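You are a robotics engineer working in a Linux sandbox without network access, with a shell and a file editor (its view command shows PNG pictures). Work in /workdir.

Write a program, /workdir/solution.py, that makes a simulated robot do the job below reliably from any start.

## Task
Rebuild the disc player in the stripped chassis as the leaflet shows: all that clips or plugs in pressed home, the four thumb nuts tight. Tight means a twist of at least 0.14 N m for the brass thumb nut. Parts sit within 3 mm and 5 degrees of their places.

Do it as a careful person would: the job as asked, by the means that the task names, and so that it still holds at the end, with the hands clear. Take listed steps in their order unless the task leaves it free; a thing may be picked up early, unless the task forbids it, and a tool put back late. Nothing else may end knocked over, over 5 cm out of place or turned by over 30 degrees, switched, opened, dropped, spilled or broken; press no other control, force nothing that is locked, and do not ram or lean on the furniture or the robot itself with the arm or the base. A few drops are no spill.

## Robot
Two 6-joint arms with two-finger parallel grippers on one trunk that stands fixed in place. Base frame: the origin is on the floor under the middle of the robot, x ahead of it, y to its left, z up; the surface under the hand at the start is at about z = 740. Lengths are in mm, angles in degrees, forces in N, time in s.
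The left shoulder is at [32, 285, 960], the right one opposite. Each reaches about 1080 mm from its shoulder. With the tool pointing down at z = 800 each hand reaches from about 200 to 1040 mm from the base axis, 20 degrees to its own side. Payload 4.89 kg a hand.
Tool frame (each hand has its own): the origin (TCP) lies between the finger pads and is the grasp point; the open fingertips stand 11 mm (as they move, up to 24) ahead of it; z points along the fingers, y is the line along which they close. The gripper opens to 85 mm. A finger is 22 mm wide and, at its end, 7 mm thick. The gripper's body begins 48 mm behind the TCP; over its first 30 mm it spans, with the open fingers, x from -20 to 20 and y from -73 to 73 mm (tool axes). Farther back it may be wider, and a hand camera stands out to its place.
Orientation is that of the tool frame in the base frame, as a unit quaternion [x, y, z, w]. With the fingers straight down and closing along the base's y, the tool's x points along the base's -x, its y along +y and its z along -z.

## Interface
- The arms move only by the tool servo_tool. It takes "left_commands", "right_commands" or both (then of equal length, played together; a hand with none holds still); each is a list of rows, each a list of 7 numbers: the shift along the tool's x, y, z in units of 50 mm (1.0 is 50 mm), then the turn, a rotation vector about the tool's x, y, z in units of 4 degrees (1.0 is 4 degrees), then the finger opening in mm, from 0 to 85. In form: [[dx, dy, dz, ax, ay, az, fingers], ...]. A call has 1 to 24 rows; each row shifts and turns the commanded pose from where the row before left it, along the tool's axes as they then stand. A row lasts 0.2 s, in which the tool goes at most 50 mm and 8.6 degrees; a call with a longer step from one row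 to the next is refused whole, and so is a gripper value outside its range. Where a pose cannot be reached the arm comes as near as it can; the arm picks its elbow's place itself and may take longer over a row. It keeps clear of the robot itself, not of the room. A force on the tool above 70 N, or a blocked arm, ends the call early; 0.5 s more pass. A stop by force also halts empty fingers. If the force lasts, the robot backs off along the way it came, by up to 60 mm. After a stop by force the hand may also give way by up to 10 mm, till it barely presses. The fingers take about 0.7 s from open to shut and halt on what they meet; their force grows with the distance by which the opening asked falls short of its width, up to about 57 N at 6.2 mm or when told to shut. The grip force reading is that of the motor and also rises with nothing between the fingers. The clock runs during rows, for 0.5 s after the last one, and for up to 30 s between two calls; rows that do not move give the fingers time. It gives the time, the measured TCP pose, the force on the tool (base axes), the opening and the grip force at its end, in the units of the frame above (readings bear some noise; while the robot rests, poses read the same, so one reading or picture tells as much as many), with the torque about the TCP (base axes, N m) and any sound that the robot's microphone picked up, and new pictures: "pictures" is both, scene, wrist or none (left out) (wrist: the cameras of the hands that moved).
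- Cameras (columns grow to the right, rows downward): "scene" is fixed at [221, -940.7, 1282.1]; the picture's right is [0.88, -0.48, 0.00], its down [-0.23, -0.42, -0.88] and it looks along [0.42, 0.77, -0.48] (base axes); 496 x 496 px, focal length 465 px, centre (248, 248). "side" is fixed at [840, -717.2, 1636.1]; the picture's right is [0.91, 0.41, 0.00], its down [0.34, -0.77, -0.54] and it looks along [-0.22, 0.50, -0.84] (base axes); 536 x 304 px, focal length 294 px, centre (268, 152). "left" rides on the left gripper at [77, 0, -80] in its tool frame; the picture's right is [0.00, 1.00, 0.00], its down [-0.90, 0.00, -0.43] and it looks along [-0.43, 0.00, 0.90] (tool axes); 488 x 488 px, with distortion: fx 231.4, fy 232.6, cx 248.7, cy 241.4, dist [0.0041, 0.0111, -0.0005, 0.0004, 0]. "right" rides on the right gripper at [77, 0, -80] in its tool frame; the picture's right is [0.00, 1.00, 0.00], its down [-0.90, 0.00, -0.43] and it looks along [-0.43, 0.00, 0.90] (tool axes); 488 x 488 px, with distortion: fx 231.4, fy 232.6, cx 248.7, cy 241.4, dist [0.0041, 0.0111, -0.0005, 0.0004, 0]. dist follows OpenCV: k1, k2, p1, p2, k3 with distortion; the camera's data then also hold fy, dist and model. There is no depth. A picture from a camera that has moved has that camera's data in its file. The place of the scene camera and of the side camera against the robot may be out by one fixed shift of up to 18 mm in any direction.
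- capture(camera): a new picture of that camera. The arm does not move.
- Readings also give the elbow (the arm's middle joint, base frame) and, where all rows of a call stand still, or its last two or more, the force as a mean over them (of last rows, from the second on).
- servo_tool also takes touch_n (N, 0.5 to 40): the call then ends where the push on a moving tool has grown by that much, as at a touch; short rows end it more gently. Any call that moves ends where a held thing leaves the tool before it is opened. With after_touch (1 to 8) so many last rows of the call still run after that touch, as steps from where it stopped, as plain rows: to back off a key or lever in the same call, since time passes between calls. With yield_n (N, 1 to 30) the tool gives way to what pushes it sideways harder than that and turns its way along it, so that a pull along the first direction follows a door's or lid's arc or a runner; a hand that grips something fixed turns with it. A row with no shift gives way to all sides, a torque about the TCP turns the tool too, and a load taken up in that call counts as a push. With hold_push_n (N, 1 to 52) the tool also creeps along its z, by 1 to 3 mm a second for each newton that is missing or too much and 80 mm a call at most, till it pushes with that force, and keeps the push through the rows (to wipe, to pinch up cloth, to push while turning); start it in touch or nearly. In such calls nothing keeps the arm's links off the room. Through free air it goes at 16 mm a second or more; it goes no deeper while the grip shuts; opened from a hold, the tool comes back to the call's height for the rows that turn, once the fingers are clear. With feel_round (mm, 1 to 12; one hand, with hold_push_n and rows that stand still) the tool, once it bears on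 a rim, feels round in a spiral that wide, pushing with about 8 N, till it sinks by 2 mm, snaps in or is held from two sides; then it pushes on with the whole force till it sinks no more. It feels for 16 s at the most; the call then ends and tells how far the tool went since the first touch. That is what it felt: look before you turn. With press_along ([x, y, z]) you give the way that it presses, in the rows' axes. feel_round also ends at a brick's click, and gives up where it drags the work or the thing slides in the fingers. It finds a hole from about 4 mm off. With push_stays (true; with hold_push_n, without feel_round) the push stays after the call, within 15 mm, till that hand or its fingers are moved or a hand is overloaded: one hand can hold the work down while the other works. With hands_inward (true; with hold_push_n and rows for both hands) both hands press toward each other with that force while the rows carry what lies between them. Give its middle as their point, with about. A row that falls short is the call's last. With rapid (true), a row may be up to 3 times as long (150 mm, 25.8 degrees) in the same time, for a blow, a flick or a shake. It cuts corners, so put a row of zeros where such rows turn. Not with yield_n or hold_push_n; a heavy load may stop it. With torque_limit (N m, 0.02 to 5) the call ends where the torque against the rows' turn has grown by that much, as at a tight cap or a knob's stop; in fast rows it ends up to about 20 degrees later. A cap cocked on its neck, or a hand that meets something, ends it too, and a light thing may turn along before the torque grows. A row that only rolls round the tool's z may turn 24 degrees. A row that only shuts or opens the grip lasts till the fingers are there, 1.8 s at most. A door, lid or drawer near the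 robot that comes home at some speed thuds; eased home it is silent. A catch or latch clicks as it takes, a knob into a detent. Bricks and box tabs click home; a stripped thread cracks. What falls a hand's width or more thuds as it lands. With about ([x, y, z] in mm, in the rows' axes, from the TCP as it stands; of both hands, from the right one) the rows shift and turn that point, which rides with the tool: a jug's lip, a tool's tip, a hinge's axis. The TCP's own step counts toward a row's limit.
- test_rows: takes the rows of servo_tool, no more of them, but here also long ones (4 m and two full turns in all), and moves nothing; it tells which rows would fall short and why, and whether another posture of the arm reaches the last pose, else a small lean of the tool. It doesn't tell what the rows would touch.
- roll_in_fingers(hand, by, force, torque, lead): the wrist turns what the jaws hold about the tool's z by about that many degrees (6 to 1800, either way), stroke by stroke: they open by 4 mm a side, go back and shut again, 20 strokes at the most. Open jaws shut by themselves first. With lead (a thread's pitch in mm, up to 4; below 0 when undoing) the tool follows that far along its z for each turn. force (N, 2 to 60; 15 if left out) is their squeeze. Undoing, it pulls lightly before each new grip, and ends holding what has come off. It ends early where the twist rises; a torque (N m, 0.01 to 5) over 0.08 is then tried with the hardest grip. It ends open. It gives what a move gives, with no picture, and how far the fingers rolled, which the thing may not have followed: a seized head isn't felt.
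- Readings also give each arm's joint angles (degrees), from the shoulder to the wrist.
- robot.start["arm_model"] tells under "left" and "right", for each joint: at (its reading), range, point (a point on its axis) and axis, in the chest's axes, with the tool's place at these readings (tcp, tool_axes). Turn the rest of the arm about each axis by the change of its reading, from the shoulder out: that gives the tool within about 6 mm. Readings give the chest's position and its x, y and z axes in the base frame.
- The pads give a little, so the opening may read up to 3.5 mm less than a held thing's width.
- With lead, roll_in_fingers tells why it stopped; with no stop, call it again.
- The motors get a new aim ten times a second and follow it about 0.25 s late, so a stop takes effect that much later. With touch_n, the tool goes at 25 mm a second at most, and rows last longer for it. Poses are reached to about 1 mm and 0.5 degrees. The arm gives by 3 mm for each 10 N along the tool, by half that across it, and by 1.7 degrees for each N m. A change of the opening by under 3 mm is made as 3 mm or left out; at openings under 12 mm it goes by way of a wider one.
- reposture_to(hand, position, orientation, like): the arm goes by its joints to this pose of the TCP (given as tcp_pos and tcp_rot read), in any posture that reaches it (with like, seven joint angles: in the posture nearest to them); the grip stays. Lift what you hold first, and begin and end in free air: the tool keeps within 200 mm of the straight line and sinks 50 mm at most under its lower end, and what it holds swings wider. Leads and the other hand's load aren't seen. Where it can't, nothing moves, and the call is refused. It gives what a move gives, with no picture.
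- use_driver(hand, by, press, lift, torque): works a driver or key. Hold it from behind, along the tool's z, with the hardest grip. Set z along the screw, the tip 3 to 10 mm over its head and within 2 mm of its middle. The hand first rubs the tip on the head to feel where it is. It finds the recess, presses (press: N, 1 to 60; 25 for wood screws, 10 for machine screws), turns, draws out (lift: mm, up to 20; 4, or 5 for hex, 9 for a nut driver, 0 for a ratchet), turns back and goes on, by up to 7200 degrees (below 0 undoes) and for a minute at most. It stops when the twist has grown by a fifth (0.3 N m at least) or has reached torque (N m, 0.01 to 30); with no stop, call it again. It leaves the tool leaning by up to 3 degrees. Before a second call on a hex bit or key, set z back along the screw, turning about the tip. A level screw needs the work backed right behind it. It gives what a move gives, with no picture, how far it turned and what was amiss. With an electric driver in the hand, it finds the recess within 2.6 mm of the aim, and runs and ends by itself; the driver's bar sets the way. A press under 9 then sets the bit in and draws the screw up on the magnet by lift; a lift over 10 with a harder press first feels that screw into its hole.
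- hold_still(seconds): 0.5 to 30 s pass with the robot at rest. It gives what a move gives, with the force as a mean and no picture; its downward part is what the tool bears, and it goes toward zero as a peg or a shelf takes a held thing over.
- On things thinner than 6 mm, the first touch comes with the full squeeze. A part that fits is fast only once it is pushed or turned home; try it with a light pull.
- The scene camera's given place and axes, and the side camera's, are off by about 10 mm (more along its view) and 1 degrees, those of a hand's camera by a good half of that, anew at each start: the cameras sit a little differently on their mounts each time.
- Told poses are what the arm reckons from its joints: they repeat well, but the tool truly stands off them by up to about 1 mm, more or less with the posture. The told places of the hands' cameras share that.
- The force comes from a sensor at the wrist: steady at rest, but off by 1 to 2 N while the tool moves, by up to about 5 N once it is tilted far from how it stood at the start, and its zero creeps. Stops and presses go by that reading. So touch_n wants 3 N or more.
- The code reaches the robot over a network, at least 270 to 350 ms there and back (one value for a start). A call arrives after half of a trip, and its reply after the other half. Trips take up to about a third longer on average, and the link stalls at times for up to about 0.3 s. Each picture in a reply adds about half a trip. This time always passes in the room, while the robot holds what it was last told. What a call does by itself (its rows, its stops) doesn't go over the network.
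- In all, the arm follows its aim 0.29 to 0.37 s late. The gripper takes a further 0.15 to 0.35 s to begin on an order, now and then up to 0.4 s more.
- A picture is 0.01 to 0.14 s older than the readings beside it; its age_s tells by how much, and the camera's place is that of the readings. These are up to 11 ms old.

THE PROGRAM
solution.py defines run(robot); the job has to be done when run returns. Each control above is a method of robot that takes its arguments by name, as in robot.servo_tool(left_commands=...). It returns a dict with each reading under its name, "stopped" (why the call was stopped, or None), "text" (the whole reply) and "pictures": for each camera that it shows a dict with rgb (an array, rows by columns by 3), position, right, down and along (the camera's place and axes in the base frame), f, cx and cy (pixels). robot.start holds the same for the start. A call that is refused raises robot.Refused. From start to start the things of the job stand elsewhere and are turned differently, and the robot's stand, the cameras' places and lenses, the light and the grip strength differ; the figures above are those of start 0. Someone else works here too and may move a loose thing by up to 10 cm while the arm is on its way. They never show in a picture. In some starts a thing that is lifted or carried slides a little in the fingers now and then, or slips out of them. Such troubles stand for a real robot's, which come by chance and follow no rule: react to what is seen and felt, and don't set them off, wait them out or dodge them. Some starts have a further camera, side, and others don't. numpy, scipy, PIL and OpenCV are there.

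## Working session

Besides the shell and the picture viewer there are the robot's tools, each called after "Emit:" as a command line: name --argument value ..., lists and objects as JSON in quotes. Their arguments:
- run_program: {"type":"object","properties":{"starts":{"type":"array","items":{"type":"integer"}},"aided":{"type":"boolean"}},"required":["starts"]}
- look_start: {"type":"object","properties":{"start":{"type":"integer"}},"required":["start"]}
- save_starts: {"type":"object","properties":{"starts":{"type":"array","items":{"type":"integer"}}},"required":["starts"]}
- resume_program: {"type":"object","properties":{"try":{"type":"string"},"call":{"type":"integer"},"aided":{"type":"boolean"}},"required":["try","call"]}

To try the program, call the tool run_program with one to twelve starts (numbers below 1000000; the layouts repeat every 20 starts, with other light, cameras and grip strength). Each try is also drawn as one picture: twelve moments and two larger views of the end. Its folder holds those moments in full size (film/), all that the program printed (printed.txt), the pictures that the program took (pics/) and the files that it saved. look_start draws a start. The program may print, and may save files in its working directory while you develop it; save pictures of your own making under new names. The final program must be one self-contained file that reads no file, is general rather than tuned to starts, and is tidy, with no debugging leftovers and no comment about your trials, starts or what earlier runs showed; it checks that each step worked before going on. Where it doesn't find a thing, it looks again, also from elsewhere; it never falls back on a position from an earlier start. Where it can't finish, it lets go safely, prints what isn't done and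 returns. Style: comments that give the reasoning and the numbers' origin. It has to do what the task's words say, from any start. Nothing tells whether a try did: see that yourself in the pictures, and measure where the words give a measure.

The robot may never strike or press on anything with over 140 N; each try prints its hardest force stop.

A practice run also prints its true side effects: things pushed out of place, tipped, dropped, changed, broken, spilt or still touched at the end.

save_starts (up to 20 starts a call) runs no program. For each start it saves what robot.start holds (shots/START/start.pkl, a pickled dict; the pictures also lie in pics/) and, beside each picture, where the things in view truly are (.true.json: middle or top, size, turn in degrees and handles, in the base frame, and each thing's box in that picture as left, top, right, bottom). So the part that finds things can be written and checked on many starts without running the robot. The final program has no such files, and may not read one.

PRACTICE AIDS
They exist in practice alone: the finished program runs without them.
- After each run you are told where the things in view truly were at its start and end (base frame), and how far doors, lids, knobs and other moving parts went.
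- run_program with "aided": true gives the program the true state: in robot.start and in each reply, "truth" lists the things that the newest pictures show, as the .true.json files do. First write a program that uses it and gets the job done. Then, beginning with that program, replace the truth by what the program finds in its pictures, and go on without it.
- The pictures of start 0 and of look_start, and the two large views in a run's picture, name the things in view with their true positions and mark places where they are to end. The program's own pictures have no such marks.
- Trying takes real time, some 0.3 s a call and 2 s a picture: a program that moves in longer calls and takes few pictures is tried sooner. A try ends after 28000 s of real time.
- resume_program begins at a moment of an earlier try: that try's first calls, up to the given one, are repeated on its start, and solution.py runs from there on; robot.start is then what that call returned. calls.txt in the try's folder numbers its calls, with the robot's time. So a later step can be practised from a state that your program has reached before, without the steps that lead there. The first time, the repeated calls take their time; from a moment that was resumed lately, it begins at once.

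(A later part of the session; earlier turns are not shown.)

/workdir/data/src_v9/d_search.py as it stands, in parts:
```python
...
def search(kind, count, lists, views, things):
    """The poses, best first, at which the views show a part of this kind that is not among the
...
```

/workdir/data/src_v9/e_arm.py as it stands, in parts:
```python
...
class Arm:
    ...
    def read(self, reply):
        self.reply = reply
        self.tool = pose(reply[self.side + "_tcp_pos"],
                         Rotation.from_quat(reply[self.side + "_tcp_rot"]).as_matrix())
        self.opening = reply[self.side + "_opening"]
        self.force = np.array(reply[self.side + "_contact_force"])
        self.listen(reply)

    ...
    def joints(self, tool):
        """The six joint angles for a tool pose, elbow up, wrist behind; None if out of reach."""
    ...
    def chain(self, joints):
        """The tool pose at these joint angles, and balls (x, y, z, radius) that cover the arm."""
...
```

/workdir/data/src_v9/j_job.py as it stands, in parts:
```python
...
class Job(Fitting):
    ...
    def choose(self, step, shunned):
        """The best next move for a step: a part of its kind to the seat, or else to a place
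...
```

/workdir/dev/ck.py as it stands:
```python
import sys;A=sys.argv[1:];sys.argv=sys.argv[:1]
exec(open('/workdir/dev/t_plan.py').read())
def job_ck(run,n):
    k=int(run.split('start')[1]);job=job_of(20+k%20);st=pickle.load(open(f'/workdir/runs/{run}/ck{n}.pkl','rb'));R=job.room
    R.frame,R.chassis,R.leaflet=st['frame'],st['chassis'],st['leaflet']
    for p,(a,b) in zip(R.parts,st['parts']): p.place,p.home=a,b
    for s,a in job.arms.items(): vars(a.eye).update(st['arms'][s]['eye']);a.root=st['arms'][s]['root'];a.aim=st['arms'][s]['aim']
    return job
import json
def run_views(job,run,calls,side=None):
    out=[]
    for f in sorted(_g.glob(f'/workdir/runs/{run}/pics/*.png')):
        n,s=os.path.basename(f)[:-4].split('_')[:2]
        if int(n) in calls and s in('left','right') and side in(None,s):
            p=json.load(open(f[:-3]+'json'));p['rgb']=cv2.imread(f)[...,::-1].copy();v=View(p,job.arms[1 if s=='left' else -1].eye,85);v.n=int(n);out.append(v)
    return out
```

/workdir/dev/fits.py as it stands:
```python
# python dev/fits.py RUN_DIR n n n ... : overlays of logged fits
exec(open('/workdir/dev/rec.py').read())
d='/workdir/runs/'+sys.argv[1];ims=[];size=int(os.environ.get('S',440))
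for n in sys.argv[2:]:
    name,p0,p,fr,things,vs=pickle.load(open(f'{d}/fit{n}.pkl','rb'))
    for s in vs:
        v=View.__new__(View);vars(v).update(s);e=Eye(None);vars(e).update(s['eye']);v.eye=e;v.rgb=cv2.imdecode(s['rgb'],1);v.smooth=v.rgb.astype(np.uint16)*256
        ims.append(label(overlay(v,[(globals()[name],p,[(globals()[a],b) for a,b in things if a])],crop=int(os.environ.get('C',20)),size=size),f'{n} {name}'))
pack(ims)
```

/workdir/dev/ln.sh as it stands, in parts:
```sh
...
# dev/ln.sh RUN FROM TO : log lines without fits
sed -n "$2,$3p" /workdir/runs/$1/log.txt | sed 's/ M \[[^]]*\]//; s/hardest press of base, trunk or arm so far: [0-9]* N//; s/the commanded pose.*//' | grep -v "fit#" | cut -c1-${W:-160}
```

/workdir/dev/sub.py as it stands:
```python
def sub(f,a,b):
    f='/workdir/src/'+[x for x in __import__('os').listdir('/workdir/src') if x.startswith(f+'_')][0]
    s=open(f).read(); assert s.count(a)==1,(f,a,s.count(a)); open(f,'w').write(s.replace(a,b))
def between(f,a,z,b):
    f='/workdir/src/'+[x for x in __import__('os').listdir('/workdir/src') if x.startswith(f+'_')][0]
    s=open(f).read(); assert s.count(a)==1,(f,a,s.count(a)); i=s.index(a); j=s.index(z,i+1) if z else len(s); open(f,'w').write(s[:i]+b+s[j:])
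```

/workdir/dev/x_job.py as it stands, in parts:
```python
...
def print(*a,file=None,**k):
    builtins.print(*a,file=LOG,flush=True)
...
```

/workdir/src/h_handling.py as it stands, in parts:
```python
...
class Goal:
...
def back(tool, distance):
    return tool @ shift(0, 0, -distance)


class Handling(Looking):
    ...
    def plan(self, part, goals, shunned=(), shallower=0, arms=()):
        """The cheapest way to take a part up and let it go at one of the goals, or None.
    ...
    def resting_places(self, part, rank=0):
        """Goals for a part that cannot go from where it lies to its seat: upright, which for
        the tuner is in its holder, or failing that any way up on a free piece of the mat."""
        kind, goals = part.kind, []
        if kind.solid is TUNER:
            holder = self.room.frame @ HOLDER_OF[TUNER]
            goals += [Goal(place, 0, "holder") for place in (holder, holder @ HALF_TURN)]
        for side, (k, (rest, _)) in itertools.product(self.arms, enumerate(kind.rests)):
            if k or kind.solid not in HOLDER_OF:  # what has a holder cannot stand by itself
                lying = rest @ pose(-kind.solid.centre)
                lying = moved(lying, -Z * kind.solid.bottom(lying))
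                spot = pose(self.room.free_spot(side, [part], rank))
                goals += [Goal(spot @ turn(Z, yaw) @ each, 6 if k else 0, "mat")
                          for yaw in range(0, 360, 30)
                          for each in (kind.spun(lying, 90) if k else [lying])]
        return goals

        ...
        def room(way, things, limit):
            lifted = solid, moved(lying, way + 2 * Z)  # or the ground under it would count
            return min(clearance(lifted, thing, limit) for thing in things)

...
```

```bash
cd /workdir && cat > /tmp/t5.py <<'E'
import glob,re,collections,numpy as np
for f in sorted(glob.glob('/workdir/runs/03[6-9]*/log.txt')+glob.glob('/workdir/runs/04[4-9]*/log.txt')):
    L=open(f).read().split('\n');out=[]
    for i,l in enumerate(L):
        if l.startswith('PLAN tuner') and 'holder' in l:
            j=next(k for k in range(i+1,len(L)) if L[k].startswith(('PLAN','GAVE')));B='\n'.join(L[i:j])
            if 'sunk' not in B: continue
            k2=next((k for k in range(j+1,len(L)) if L[k].startswith(('PLAN','   seen'))),j)
            ok='does not go' not in B and 'not where' not in '\n'.join(L[j:k2])
            e=re.search(r'truth-belief (\S+)',B);p=eval(re.findall(r"'touch_n': 12} @ (\S+)",B)[0])
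            out.append(f"{'ok' if ok else 'BAD'} g{l.split('grip ')[1][0]} e{np.linalg.norm(eval(e[1])) if e else -1:.1f} {'+' if p[1]>-312 else '-'} h{eval(re.findall(r'sunk \w+ (\S+)',B)[-1])[2]}")
    if out: print(f.split('/')[3].replace('_start','/'),'; '.join(out),end=' | ')
E
python3 /tmp/t5.py;  echo; sed -n '262,294p' runs/044_start156/log.txt | sed 's/ M \[[^]]*\]//; s/hardest press of base, trunk or arm so far: [0-9]* N//; s/the commanded pose.*//' | cut -c1-130 | head -44; S=330 python3 dev/fits.py 044_start156 74 78 79 81 91 92 93
```

```text
036/102 ok g1 e1.0 - h-1.3 | 036/103 ok g1 e0.4 - h-1.7 | 036/104 ok g1 e1.6 - h-0.7 | 036/105 ok g1 e2.3 - h1.3; ok g1 e2.3 - h1.5 | 036/106 ok g1 e0.1 - h-0.0 | 036/107 ok g1 e1.1 - h0.7 | 036/108 ok g1 e0.9 - h-0.9 | 036/110 ok g1 e2.4 - h0.2 | 036/112 ok g1 e1.2 - h1.2 | 038/114 ok g1 e0.6 - h0.7 | 038/115 ok g1 e1.1 - h0.5 | 038/116 ok g1 e0.8 - h0.9 | 038/117 ok g1 e1.5 - h-1.5 | 038/118 ok g1 e1.4 - h0.4 | 038/119 ok g1 e0.3 - h0.1 | 038/120 ok g1 e1.0 - h1.1 | 038/121 ok g1 e1.2 - h0.9 | 038/122 ok g1 e1.9 - h-0.4 | 038/123 ok g1 e0.7 - h-0.3 | 038/124 ok g1 e1.6 - h-1.0 | 038/125 ok g1 e1.2 - h0.5 | 039/126 ok g1 e0.4 - h0.5 | 039/127 ok g1 e0.8 - h0.5 | 039/128 ok g1 e0.4 - h0.6 | 039/130 ok g1 e1.0 - h0.3; ok g1 e1.0 - h0.6 | 039/131 ok g1 e0.7 - h0.5 | 039/132 ok g1 e1.5 - h0.3 | 039/134 ok g1 e0.7 - h0.9 | 039/135 ok g1 e1.1 - h1.5; ok g1 e1.4 - h1.0 | 039/136 BAD g1 e3.7 + h-1.5; BAD g4 e1.7 - h0.5; BAD g1 e0.7 + h3.0 | 039/137 BAD g4 e0.7 - h0.5; BAD g4 e0.9 - h0.7; ok g1 e1.1 - h-1.2 | 044/150 ok g1 e0.8 - h0.5; ok g1 e1.0 - h-1.2 | 044/151 BAD g1 e0.8 + h2.6; ok g4 e2.0 + h-1.3 | 044/152 ok g1 e1.5 - h0.5; ok g1 e1.4 - h0.6 | 044/154 ok g1 e1.4 - h0.6; BAD g1 e2.3 + h4.5; ok g1 e1.3 - h0.8 | 044/155 ok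 g1 e1.0 - h1.1 | 044/156 BAD g1 e3.0 + h3.5; BAD g1 e1.6 + h1.9; BAD g1 e1.7 + h3.2; BAD g1 e3.8 + h-1.3; BAD g4 e0.8 - h0.8; BAD g1 e1.9 + h-0.8; BAD g4 e0.6 - h1.0 | 044/157 ok g1 e1.3 - h0.4 | 044/158 ok g1 e1.2 - h0.7; ok g1 e0.9 - h1.9 | 044/159 ok g1 e1.4 - h1.5; BAD g1 e1.9 + h4.4; BAD g1 e1.6 + h-1.0 | 044/160 ok g1 e0.9 - h1.9; ok g4 e0.8 + h0.1 | 044/161 ok g1 e0.8 - h1.0 | 
PLAN tuner 4.7 right open 63 grip 1 -> holder from [112.2,-253.2,5.8] z[-0.9,-0.4,0.0]
    fit#90 TUNER 2 v d [-2.3,-1.06,0.51] [0.4,-1.2,-0.8] w 0.46
    fit#91 TUNER 2 v d [-0.08,-0.03,0.05] [0.0,0.0,0.1] w 0.46
    fit#92 TUNER 2 v d [0.38,0.42,1.31] [-7.0,5.5,-4.0] w 0.16
    fit#93 TUNER 2 v d [-0.17,0.0,0.17] [-1.1,-0.4,-1.9] w 0.15
    fit#94 TUNER 1 v d [0.05,-0.03,0.01] [-0.0,-0.1,0.1] w 0.47
    fit#95 TUNER 2 v d [0.36,0.17,0.08] [0.0,-0.0,0.1] w 0.40
   seen True [110.2,-254.1,5.9] z[-0.9,-0.4,-0.0] truth-belief [-1.4,-0.8,0.2]
  192 t542 r 3r j63  @ [78.1,-268.8,44.1] F [-0.1,0.1,1.7] o 63.2 0.1 
  193 t544 r 6r j63 {'touch_n': 6} @ [96.2,-260.8,23.4] F [0.1,0.7,1.4] o 63.2 0.1 
  194 t547 r 3r j0  @ [96.0,-260.7,23.6] F [0.1,0.7,1.4] o 50.8 47.6 
  195 t549 r 4r j0 {'touch_n': 25} @ [95.7,-260.7,43.6] F [0.9,0.6,0.4] o 50.8 47.3 
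  198 t559 r 13r j0 {'touch_n': 12} @ [80.4,-294.9,54.7] F [-0.1,0.3,1.1] o 50.8 47.7 
    fit#96 TUNER 1 v d [0.02,0.38,-0.09] [-0.2,-0.1,-0.1] w 0.41
    fit#97 TUNER 1 v d [0.03,0.02,-2.08] [-0.7,-0.2,-0.2] w 0.49
    fit#98 TUNER 1 v d [0.02,0.52,-1.61] [0.8,-0.2,-0.2] w 0.52
  199 t561 r 2r j0 {'touch_n': 6} @ [80.7,-294.9,45.2] F [-0.6,0.7,0.8] o 50.8 48.0 
     off seat hover [-0.3,-0.1,9.4] [0.0,-0.0,0.2]
  200 t563 r 7r j0 {'touch_n': 5} @ [80.9,-294.8,40.4] F [-0.7,0.0,1.9] o 50.8 47.7 r6 TOUCH
  201 t565 r 4r j0 {'hold_push_n': 10} @ [80.9,-294.6,40.3] F [-2.7,-0.3,9.7] o 50.8 48.1 
  202 t582 r 4r j0 {'hold_push_n': 10, 'feel_round': 3} @ [82.4,-294.7,39.4] F [-3.5,-3.7,9.1] o 50.8 47.5 the right tool went sin
  203 t583 r 4r j0 {'touch_n': 5} @ [82.2,-294.8,39.5] F [-1.1,0.2,2.3] o 50.8 47.6 r3 TOUCH
  204 t585 r 4r j0 {'hold_push_n': 10} @ [82.3,-294.3,39.4] F [-2.7,-3.5,10.1] o 50.8 47.9 
  205 t593 r 4r j0 {'hold_push_n': 10, 'feel_round': 3} @ [78.3,-302.2,37.7] F [-0.9,-5.8,-1.0] o 50.8 47.5 the right tool went si
     off seat sunk True [-2.7,-7.4,1.9] [0.6,0.1,0.9]
  206 t595 r 2r j56  @ [78.4,-302.0,37.8] F [0.1,1.0,0.4] o 55.6 0.1 
PLAN tuner 3.6 right open 23.6 grip 0 -> seat from [81.0,-312.0,18.0] z[-0.0,-0.0,1.0]
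  208 t602 r 21r j85  @ [149.4,-311.8,110.7] F [0.6,-0.6,1.0] o 85.2 0.0 
    fit#99 TUNER 2 v d [0.14,-2.56,-0.38] [4.1,-1.1,-0.2] w 0.26
    fit#100 TUNER 2 v d [0.13,-0.02,-0.14] [0.0,-0.3,-0.0] w 0.26
    fit#101 TUNER 2 v d [1.82,-2.52,0.09] [4.2,2.4,-0.4] w 0.28
    fit#102 TUNER 2 v d [0.92,-0.01,-0.1] [0.1,-1.8,-0.0] w 0.28
    fit#103 TUNER 1 v d [-0.0,0.12,-0.0] [0.0,-0.0,0.1] w 0.24
```

View /workdir/view/a.png

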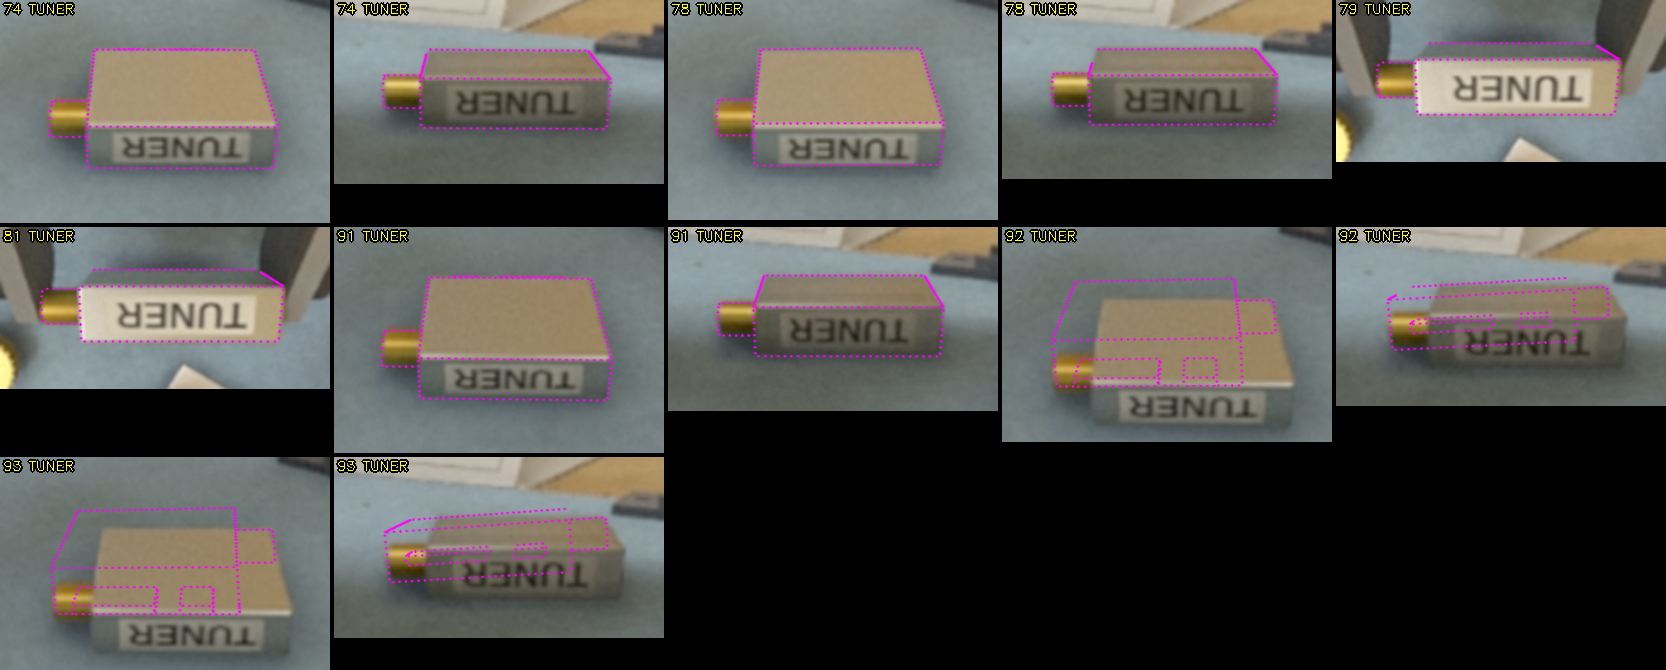

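```bash
cd /workdir && grep -n "holder" data/src_v6/h_handling.py data/src_v6/j_job.py | head -5; python3 - <<'E'
exec(open('dev/sub.py').read())
sub('h',"""            holder = self.room.frame @ HOLDER_OF[TUNER]
            goals += [Goal(place, 0, "holder") for place in (holder, holder @ HALF_TURN)]
""","""            goals.append(Goal(self.room.frame @ HOLDER_OF[TUNER], 0, "holder"))
""")
E
n=$(grep -n -m1 "out of reach" runs/044_start152/log.txt | cut -d: -f1); sed -n "$((n-12)),$((n+6))p" runs/044_start152/log.txt | grep -v fit# | sed 's/ M \[[^]]*\]//; s/hardest press of base, trunk or arm so far: [0-9]* N//; s/the commanded pose.*//' | cut -c1-520; grep -c "out of reach" runs/03[6-9]*/log.txt runs/04*/log.txt | grep -v ":0"
```

```text
data/src_v6/h_handling.py:13:    kind: str  # "seat", "holder", "mat" or "drag"
data/src_v6/h_handling.py:103:        the tuner is in its holder, or failing that any way up on a free piece of the mat."""
data/src_v6/h_handling.py:106:            goals += [Goal(self.room.frame @ TUNER_HOLDER @ each, 0, "holder") for each in (LEVEL, HALF_TURN)]
data/src_v6/j_job.py:42:        elif plan.goal.kind == "holder":
  462 t1622 r roll_in_fingers {'by': 900, 'torque': 0.2, 'lead': 0.008} @ [-48.7,64.0,66.2] F [0.3,-0.1,0.6] o 28.5 0.1 fingers rolled: 799.0 | strokes: 7 | stopped: the twist at the wrist rose to the torque asked for
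  463 t1623 r 1r j28 {'touch_n': 5} @ [-48.5,64.1,66.3] F [0.3,-0.1,0.5] o 28.5 0.2 
  464 t1636 r roll_in_fingers {'by': 900, 'torque': 0.2, 'lead': 0.008} @ [-48.5,64.0,66.4] F [0.8,0.0,0.1] o 28.5 0.0 fingers rolled: 0.0 | strokes: 2 | stopped: the twist at the wrist rose to the torque asked for
  465 t1637 r 3r j28  @ [-48.6,63.9,96.2] F [0.1,0.4,0.3] o 28.5 0.0 
   seated -0.3 truth-belief [112.6,0.2,0.5]
CHECKPOINT 465 step 14 thumb nut real 2641 cpu 129
PLAN thumb nut 8.5 right open 31.2 grip 4 -> mat from [-130.5,-399.8,-1.2] z[-0.0,-0.0,-1.0]
  466 t1643 r 19r j85  @ [-136.2,-395.8,99.2] F [-1.2,-0.6,-0.7] o 85.2 0.0 
  467 t1645 r 4r j85  @ [-156.4,-384.1,42.0] F [-1.1,-0.9,-0.6] o 85.2 0.1 right hand out of reach, approached as far as the arm can: row 3 (row 3: the arm would meet the robot's body; short by 4.0 mm and 0.0 degrees)
thumb nut: the arm was stopped on its way
  468 t1647 r 6r j85 {'touch_n': 20} @ [-165.4,-378.9,52.8] F [-0.8,-0.9,-1.0] o 85.2 0.1 right hand out of reach, approached as far as the arm can: row 4 (row 4: the arm would meet the robot's body; short by 5.0 mm and 0.0 degrees)
PLAN thumb nut 8.5 right open 31.2 grip 4 -> mat from [-130.5,-399.8,-1.2] z[-0.0,-0.0,-1.0]
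thumb nut: there is no place to look from
  469 t1650 r 6r j85 {'touch_n': 20} @ [-165.3,-378.9,52.7] F [-0.6,-1.2,-0.9] o 85.2 0.1 right hand out of reach, approached as far as the arm can: row 1 (row 1: the arm would meet the robot's body; short by 5.0 mm and 0.0 degrees)
PLAN thumb nut 8.5 right open 31.2 grip 4 -> mat from [-130.5,-399.8,-1.2] z[-0.0,-0.0,-1.0]
runs/044_start152/log.txt:86
```

```bash
cd /workdir && grep -n "^46[678] " runs/044_start152/calls.txt | cut -c1-200; ls runs/044_start152/film | tail -4; cat > /tmp/t6.py <<'E'
exec(open('/workdir/dev/ck.py').read())
job=job_ck('044_start152',465);R=job.room;plan=job.choose(STEPS[14],());arm=plan.arm;print(arm.root,arm.limits.tolist())
for d in (0,30,45,60):
    t=back(plan.tool,d);j=arm.joints(t);print(d,t[:3,3].round(),t[:3,2].round(2),j is not None and j.round())
    if j is not None: print(arm.chain(j)[1][[0,7,8,15,32,39,47,48,55]].round().astype(int).tolist())
E
python3 /tmp/t6.py; python3 - <<'E'
import cv2,glob,numpy as np
f=sorted(glob.glob('/workdir/runs/044_start152/film/*'));print(f[-3:])
im=cv2.imread('/workdir/runs/044_start152/film.png');print(im.shape);h=im.shape[0];cv2.imwrite('/workdir/view/a.png',im[int(h*0.55):])
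E
```

```text
466:466 1643.2 s servo_tool
467:467 1644.9 s servo_tool
468:468 1646.8 s servo_tool
08_1240s.png
09_1486s.png
10_1894s.png
11_2062s.png
[  59.9 -420.   960. ] [[-166.0, 166.0], [-91.0, 108.0], [6.0, 160.0], [-62.0, 269.0], [-166.0, 166.0], [-171.0, 171.0]]
0 [ 436. -369.  765.] [ 0.6  -0.36 -0.71] [  1.  52. 155. 247. 112.  23.]
[[176, -280, 1052, 62], [392, -276, 1222, 62], [394, -407, 1222, 48], [215, -410, 873, 48], [216, -417, 873, 46], [213, -283, 873, 46], [290, -282, 937, 46], [278, -275, 952, 46], [326, -303, 895, 46]]
30 [ 418. -358.  786.] [ 0.6  -0.36 -0.71] [  4.  47. 158. 244. 114.  25.]
[[159, -275, 1063, 62], [359, -261, 1251, 62], [368, -392, 1251, 48], [203, -403, 896, 48], [203, -410, 896, 46], [194, -276, 896, 46], [272, -271, 959, 46], [260, -264, 973, 46], [308, -293, 916, 46]]
45 [ 409. -352.  797.] [ 0.6  -0.36 -0.71] [  6.  44. 160. 242. 114.  27.]
[[150, -273, 1068, 62], [339, -254, 1267, 62], [352, -385, 1267, 48], [197, -400, 907, 48], [198, -407, 907, 46], [185, -273, 907, 46], [263, -266, 969, 46], [251, -259, 984, 46], [299, -287, 927, 46]]
60 [ 399. -347.  808.] [ 0.6  -0.36 -0.71] False
['/workdir/runs/044_start152/film/09_1486s.png', '/workdir/runs/044_start152/film/10_1894s.png', '/workdir/runs/044_start152/film/11_2062s.png']
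(1000, 1280, 3)
```

View /workdir/view/a.png

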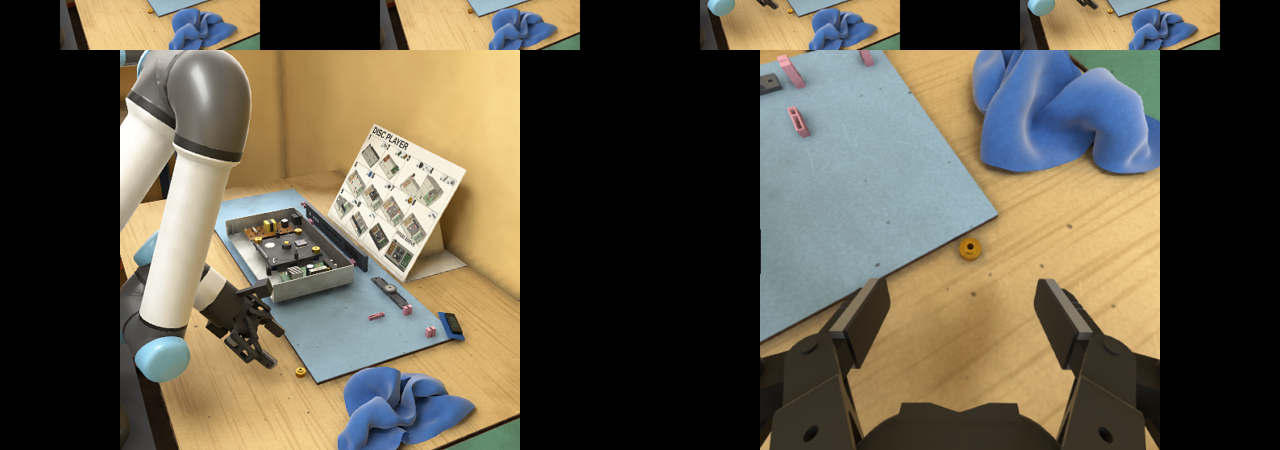

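```bash
cd /workdir && ls dev src && wc -l src/*.py && cat src/e_arm.py
```

```text
dev:
__pycache__
all.py
ba.py
build.sh
ch.py
ck.py
crops.py
dims.py
dr.sh
end.py
fits.py
fz.py
harness.py
head.txt
held.py
ld.py
lg.sh
lib0.py
lint.py
ln.sh
m1.py
m2.py
m3.py
m4.py
m5.py
m6.py
mk_cases.py
ortho.py
patch.py
patch_all.py
pn.py
rec.py
resume.txt
same.py
sheet.py
slips.py
sm.py
sub.py
t_cal.py
t_cases.py
t_cha.py
t_col.py
t_det.py
t_dim2.py
t_drop.py
t_f.py
t_f2.py
t_f3.py
t_f36.py
t_fall.py
t_feat.py
t_fell.py
t_flat.py
t_held.py
t_held2.py
t_ho.py
t_hold.py
t_hold2.py
t_ik.py
t_kin.py
t_last.py
t_leaf.py
t_nut.py
t_odd.py
t_open.py
t_pan.py
t_plan.py
t_re.py
t_rel.py
t_seated.py
t_self.py
t_shelf.py
t_show.py
t_surv.py
t_sw.py
t_views.py
t_x.py
times.txt
v3.pkl
v4l.pkl
v4r.pkl
v5.pkl
x_1.py
x_2.py
x_fine.py
x_fuse.py
x_fuse2.py
x_fuse3.py
x_job.py
x_shelf.py
x_surv2.py
x_survey.py

src:
a_geometry.py
b_models.py
bb_kinds.py
c_vision.py
d_search.py
e_arm.py
f_workplace.py
g_looking.py
h_handling.py
i_fitting.py
j_job.py
   259 src/a_geometry.py
   144 src/b_models.py
   218 src/bb_kinds.py
   301 src/c_vision.py
   396 src/d_search.py
   176 src/e_arm.py
   142 src/f_workplace.py
   186 src/g_looking.py
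   361 src/h_handling.py
   209 src/i_fitting.py
   163 src/j_job.py
  2555 total
# ---------------------------------------------------------------------------------------------
# One arm: its kinematics, its moves and its camera
# ---------------------------------------------------------------------------------------------

DOWN = pose(rotation=np.diag([-1.0, 1.0, -1.0]))  # fingers down, camera toward the robot


class Trouble(Exception):
    """A step did not work out; it may be tried again."""


class Lost(Trouble):
    """The part is not where it was thought to be."""


class Stuck(Exception):
    """A step did not work out, and trying it again would not help."""


class Eye:
    """A hand camera: told is its pose on the tool as reported, mount the correction to that,
    cast the mat's hue in its pictures."""

    def __init__(self, told):
        self.told, self.mount, self.cast = told, np.eye(4), np.array([-0.2, 0.03])

    @property
    def on_tool(self):
        return self.told @ self.mount


class Arm:
    # Read off robot.start["arm_model"]: link lengths, and how far the upper arm, the forearm
    # and the wrist stand toward the robot's middle from the first joint's axis.
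    UPPER, FORE, WRIST, TOOL = 425, 392, 100, 242
    INSETS = 138, 7, 134

    def __init__(self, robot, side):
        self.robot, self.side = robot, side
        self.sign = 1 if side == "left" else -1
        model = robot.start["arm_model"][side]
        self.root = np.add(robot.start["chest position"], model["point"][0])
        self.limits = np.delete(np.array(model["range"]), 2, axis=0) + (4, -4)  # the third is fixed
        self.snaps, self.bent = 0, False
        self.read(robot.start)
        self.aim, self.jaw = self.tool, min(self.opening, 85)
        self.eye = Eye(inverse(self.tool) @ told_place(robot.start["pictures"][side]))

    def read(self, reply):
        self.reply = reply
        self.tool = pose(reply[self.side + "_tcp_pos"],
                         Rotation.from_quat(reply[self.side + "_tcp_rot"]).as_matrix())
        self.opening = reply[self.side + "_opening"]
        self.force = np.array(reply[self.side + "_contact_force"])
        self.listen(reply)

    def listen(self, reply):
        self.snaps += bool(re.search("^heard.*snap", reply["text"], re.MULTILINE))

    def joints(self, tool):
        """The six joint angles for a tool pose, elbow up, wrist behind; None if out of reach."""
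        wrist = tool[:3, 3] - self.TOOL * tool[:3, 2] - self.root
        radius = np.hypot(*wrist[:2])
        if radius < self.INSETS[2] + 30:
            return None
        heading = np.arctan2(wrist[1], wrist[0]) + self.sign * np.arcsin(self.INSETS[2] / radius)
        ahead = np.array([np.cos(heading), np.sin(heading), 0])
        left = np.cross(Z, ahead)
        link = unit(np.cross(tool[:3, 2], left))
        x, z = (wrist - self.WRIST * link) @ np.array([ahead, Z]).T
        cosine = (x * x + z * z - self.UPPER ** 2 - self.FORE ** 2) / (2 * self.UPPER * self.FORE)
        if abs(cosine) > 0.985:  # a straight elbow cannot follow small moves
            return None
        elbow = np.arccos(cosine)
        shoulder = (np.arctan2(x, z)
                    - np.arctan2(self.FORE * np.sin(elbow), self.UPPER + self.FORE * cosine))
        found = np.degrees([-self.sign * heading, shoulder, elbow,
                            shoulder + elbow + np.arctan2(link[2], link @ ahead),
                            np.arccos(-self.sign * tool[:3, 2] @ left),
                            -self.sign * np.arctan2(link @ tool[:3, 1], -link @ tool[:3, 0])])
        within = (found > self.limits[:, 0]) & (found < self.limits[:, 1])
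        supple = 25 < found[4] < 155  # the wrist locks at 0 and 180
        return found if within.all() and supple else None

    def chain(self, joints):
        """The tool pose at these joint angles, and balls (x, y, z, radius) that cover the arm."""
        frame = pose(self.root) @ turn(Z, -self.sign * joints[0])
        upper = frame @ turn(Y, joints[1])
        fore = upper @ shift(0, 0, self.UPPER) @ turn(Y, joints[2])
        link = fore @ shift(0, -self.sign * self.INSETS[2], self.FORE) @ turn(Y, -joints[3])
        wrist = link @ shift(self.WRIST, 0, 0) @ turn(X, self.sign * (joints[4] - 90))
        tool = wrist @ shift(0, 0, -self.TOOL) @ turn(Z, self.sign * joints[5]) @ DOWN
        a, b, c = -self.sign * np.array(self.INSETS)
        cap = (0, self.sign * 14, self.FORE)
        spans = [(upper, (0, a, 150), (0, a, self.UPPER), 62),
                 (fore, (0, b, 0), (0, b, self.FORE), 48),
                 (fore, (0, self.sign * 10, 0), (0, a, 0), 62),
                 (fore, cap - 70 * Z, cap, 50),
                 (fore, (0, 0, self.FORE), (0, c, self.FORE), 46),
                 (link, (-20, 0, 0), (self.WRIST, 0, 0), 46),
                 (wrist, (0, 0, 20), (0, 0, -60), 46)]
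        return tool, np.vstack([np.c_[apply(place, np.linspace(start, end, 8)), np.full(8, radius)]
                                for place, start, end, radius in spans])

    def rows(self, poses, jaw, stride):
        """servo_tool's rows through these poses, each with the pose that it ends at. A row goes
        stride mm at most, and turns just under the 8.6 degrees allowed."""
        rows, last = [], self.aim
        for goal in poses:
            start, step = last, step_of(inverse(last) @ goal)
            count = max(1, int(np.ceil(np.divide(apart(last, goal), (stride, 8.3)).max())))
            for k in range(1, count + 1):
                here = start @ twist(step * k / count)
                rows.append(([*(step_of(inverse(last) @ here) / (50, 50, 50, 4, 4, 4)), jaw], here))
                last = here
        return rows

    def move(self, poses, jaw=None, stride=48, rest=0, look=False, **options):
        """Moves through the poses and rests for some rows. Tells whether it got to the end."""
        self.jaw = self.jaw if jaw is None else float(np.clip(jaw, 0, 85))
        rows = self.rows(list(poses) + [poses[-1] if poses else self.aim] * rest, self.jaw, stride)
        while rows:
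            now, rows = rows[:24], rows[24:]
            commands = {self.side + "_commands": [row for row, _ in now]}
            pictures = "wrist" if look and not rows else "none"
            self.read(self.robot.servo_tool(**commands, pictures=pictures, **options))
            self.aim = now[-1][1]
            if self.reply["stopped"] or re.search("out of reach|leant on", self.reply["text"]):
                self.aim = self.tool
                if "left the tool" in (self.reply["stopped"] or ""):
                    raise Lost("it slipped out of the fingers")
                return False
        distance, degrees = apart(self.aim, self.tool)
        pushing, free = "hold_push_n" in options, np.linalg.norm(self.force) < 6
        if pushing or (free and (self.bent or distance > 3 or degrees > 1.5)):
            self.aim = self.tool  # the robot has shifted its own aim
        self.bent = pushing or (self.bent and not free)
        return True

    def settle(self, goal, within, yaw=None):
        """Nudges the tool toward a pose, and if a tolerance is given, its yaw as well. The joints
        move in steps worth about 1 mm, so a nudge may do nothing or too much."""
        for _ in range(4):
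            miss = goal[:3, 3] - self.tool[:3, 3]
            degrees = step_of(goal @ inverse(self.tool))[5] if yaw else 0
            if (np.abs(miss) < within).all() and abs(degrees) <= (yaw or 0):
                break
            turned = turn(Z, 0.6 * degrees) @ self.aim
            self.move([pose(self.aim[:3, 3] + 0.6 * miss, turned[:3, :3])])

    def lower(self, distance, force=5, **options):
        """Goes straight down, at 10 mm a second, till it touches. Tells whether it did."""
        return not self.move([moved(self.aim, -distance * Z)], stride=2, touch_n=force, **options)

    def push(self, force, **options):
        """Presses straight down, however the tool leans. Under load the arm bends sideways, by
        1 mm for each 7 N, so it first gives way to what is left of that from the last push."""
        aside = self.force * (1, 1, 0) / 7 * (self.bent and "feel_round" not in options)
        self.move([moved(self.aim, aside)], rest=3, hold_push_n=force,
                  press_along=list(-self.aim[2, :3]), **options)

    def roll(self, degrees, torque, lead):
        """Screws on what the fingers hold, and leaves them open. Tells whether the twist rose to
        the torque, and how far they rolled."""
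        self.read(self.robot.roll_in_fingers(hand=self.side, by=degrees, torque=torque, lead=lead))
        self.aim, self.jaw = self.tool, self.opening
        text = self.reply["text"]
        return "rose to the torque" in text, abs(float(re.search(r"rolled: (\S+)", text)[1]))

    def view(self):
        """The picture that came with the last move, or a new one."""
        reply = self.reply
        if self.side not in (reply.get("pictures") or {}):
            reply = self.robot.capture(camera=self.side)
            self.listen(reply)
        return View(reply["pictures"][self.side], self.eye, self.opening)
```

```bash
cd /workdir && cat src/f_workplace.py && cat /tmp/t6.py
```

```text
# ---------------------------------------------------------------------------------------------
# The workplace as the program knows it, and ways through it
# ---------------------------------------------------------------------------------------------

CRUISE = 80  # height of the lowest point on long ways: the finished player is 65 mm high


@dataclass(eq=False)
class Part:
    kind: Kind
    place: object = None  # its pose; None while it has not been found
    home: bool = False

    @contextlib.contextmanager
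    def supposed_at(self, place):
        """For planning a move ahead."""
        lying, self.place = self.place, place
        yield
        self.place = lying


def gap(tool, opening, things, limit, load=None):
    """The room left round the hand and its load (solid, pose in the tool), up to limit."""
    moving = [(hand(round(opening)), tool)] + ([(load[0], tool @ load[1])] if load else [])
    for one, other in itertools.product(moving, things):
        limit = clearance(one, other, limit)
        if limit < -2:
            break
    return limit


class Workplace:
    def __init__(self):
        # The frame is where the chassis stood at first; the chassis itself is loose and may shift.
        self.frame = self.chassis = shift(650, 0, BENCH + MAT_THICKNESS)  # until it has been seen
        self.leaflet = LEAFLET_PLACE
        self.parts = [Part(KINDS[step.name]) for step in STEPS]
        self.misses, self.decoys, self.still_hands = [], [], []

    def note_miss(self, part):
        """What has thrice passed for a part from afar, but not from near by, is something else."""
        self.misses.append(part.place)
        if sum(part.kind.apart(part.place, place)[0] < 10 for place in self.misses) >= 3:
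            self.decoys.append((part.kind.solid, part.place))

    def fixtures(self):
        return ([(solid, self.frame) for solid in (GROUND, HOLDERS, FURNITURE)]
                + [(CHASSIS, self.chassis), (LEAFLET, self.frame @ self.leaflet)])

    @contextlib.contextmanager
    def hand_at(self, tool, opening):
        """Counts one hand among the things, while the other one works beside it."""
        self.still_hands = [(hand(round(opening)), tool)]
        try:
            yield
        finally:
            self.still_hands = []

    def move_chassis(self, place):
        for part in self.parts:
            if part.home:
                part.place = place @ inverse(self.chassis) @ part.place
        self.chassis = place

    def things(self, but=()):
        """All that is known to be there, as (solid, pose); the ground comes first."""
        parts = [(part.kind.solid, part.place) for part in self.parts
                 if part.place is not None and part not in but]
        return self.fixtures() + parts + self.still_hands

    def free_spot(self, side, but, rank=0):
        """The point on one half of the mat that has the most room round it; with a rank, the
        next best ones that lie elsewhere."""
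        grid = itertools.product(range(-70, 161, 15), range(240, 391, 15))
        spots = apply(self.frame, [(x, side * y, 12) for x, y in grid])
        room = np.min([solid.distance(apply(inverse(place), spots))
                       for solid, place in self.things(but)[1:]], axis=0)
        # An open hand needs 90 mm, and the arms move most freely 650 mm ahead.
        merit = np.minimum(room, 90) - np.abs(spots[:, 0] - 650) / 20
        for _ in range(rank):
            merit[np.linalg.norm(spots - spots[merit.argmax()], axis=1) < 70] = -np.inf
        return spots[merit.argmax()] - 12 * Z

    def reaches(self, arm, tool):
        """Whether the arm gets to this pose with its links clear of the furniture."""
        joints = arm.joints(tool)
        if joints is None:
            return False
        _, balls = arm.chain(joints)
        return all((solid.distance(apply(inverse(place), balls[:, :3])) >= balls[:, 3] + 8).all()
                   for solid, place in self.fixtures())

    def free(self, arm, tool, opening, things, room, load=None):
        """Whether the arm gets to this pose with so much room round the hand and its load."""
        return self.reaches(arm, tool) and gap(tool, opening, things, room, load) >= room

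    def sweeps_clear(self, tool, *openings):
        """Whether the fingers can go from one opening to the other here, and catch on nothing."""
        between = np.arange(*sorted(openings), 10)[1:]
        return all(gap(tool, opening, self.things(), 1) >= 1 for opening in between)

    def aloft(self, arm, tool, load, height):
        """The pose lifted till all of hand and load is this far over the mat."""
        moving = [(hand(40), tool)] + ([(load[0], tool @ load[1])] if load else [])
        lowest = min(solid.bottom(place) for solid, place in moving)
        lifted = moved(tool, Z * max(0, self.frame[2, 3] + height - lowest))
        inward = unit((arm.root - tool[:3, 3]) * (1, 1, 0))
        for distance in (0, 30, 60):  # far out, the arm has to draw in to get up
            if arm.joints(moved(lifted, inward * distance)) is not None:
                return moved(lifted, inward * distance)
        return lifted

    def route(self, arm, start, goal, *conditions):
        """Poses that lead from start to goal in free air, or None. Near the shelf the arm may
        have to go round by the middle of its half of the mat."""
        way = self.leg(arm, start, goal, *conditions)
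        if way is None:
            hub = self.frame @ shift(40, arm.sign * 220, 190) @ DOWN
            there = self.leg(arm, start, hub, *conditions)
            on = there and self.leg(arm, hub, goal, *conditions)
            way = on and there + on
        return way

    def leg(self, arm, start, goal, opening, things, load=None):
        """Up, over and down. The middle part runs evenly in the joints, which keeps it inside
        their ranges."""
        near = apart(start, goal)[0] < 130
        for height, room in [(0, 12)] * int(near) + [(CRUISE, 2), (CRUISE + 70, 2)]:
            up, over = (self.aloft(arm, end, load, height) for end in (start, goal))
            ends = arm.joints(up), arm.joints(over)
            if ends[0] is None or ends[1] is None:
                continue
            count = int(max(apart(up, over)[0] / 42, np.abs(ends[1] - ends[0]).max() / 7.5)) + 1
            middle = [arm.chain(joints)[0] for joints in np.linspace(*ends, count + 1)[1:-1]]
            halves = [a @ twist(step_of(inverse(a) @ b) * share)
                      for a, b in ((start, up), (over, goal)) if apart(a, b)[0] > 1
                      for share in (0.3, 0.6, 1.0)]
            if all(self.free(arm, each, opening, things, room, load) for each in halves + middle):
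                # The arm lags its aim by about 0.3 s; a second row at a corner keeps it square.
                return ([up, up] * int(apart(start, up)[0] > 1) + middle
                        + [over, over] * int(apart(over, goal)[0] > 1) + [goal])
        return None
exec(open('/workdir/dev/ck.py').read())
job=job_ck('044_start152',465);R=job.room;plan=job.choose(STEPS[14],());arm=plan.arm;print(arm.root,arm.limits.tolist())
for d in (0,30,45,60):
    t=back(plan.tool,d);j=arm.joints(t);print(d,t[:3,3].round(),t[:3,2].round(2),j is not None and j.round())
    if j is not None: print(arm.chain(j)[1][[0,7,8,15,32,39,47,48,55]].round().astype(int).tolist())
```

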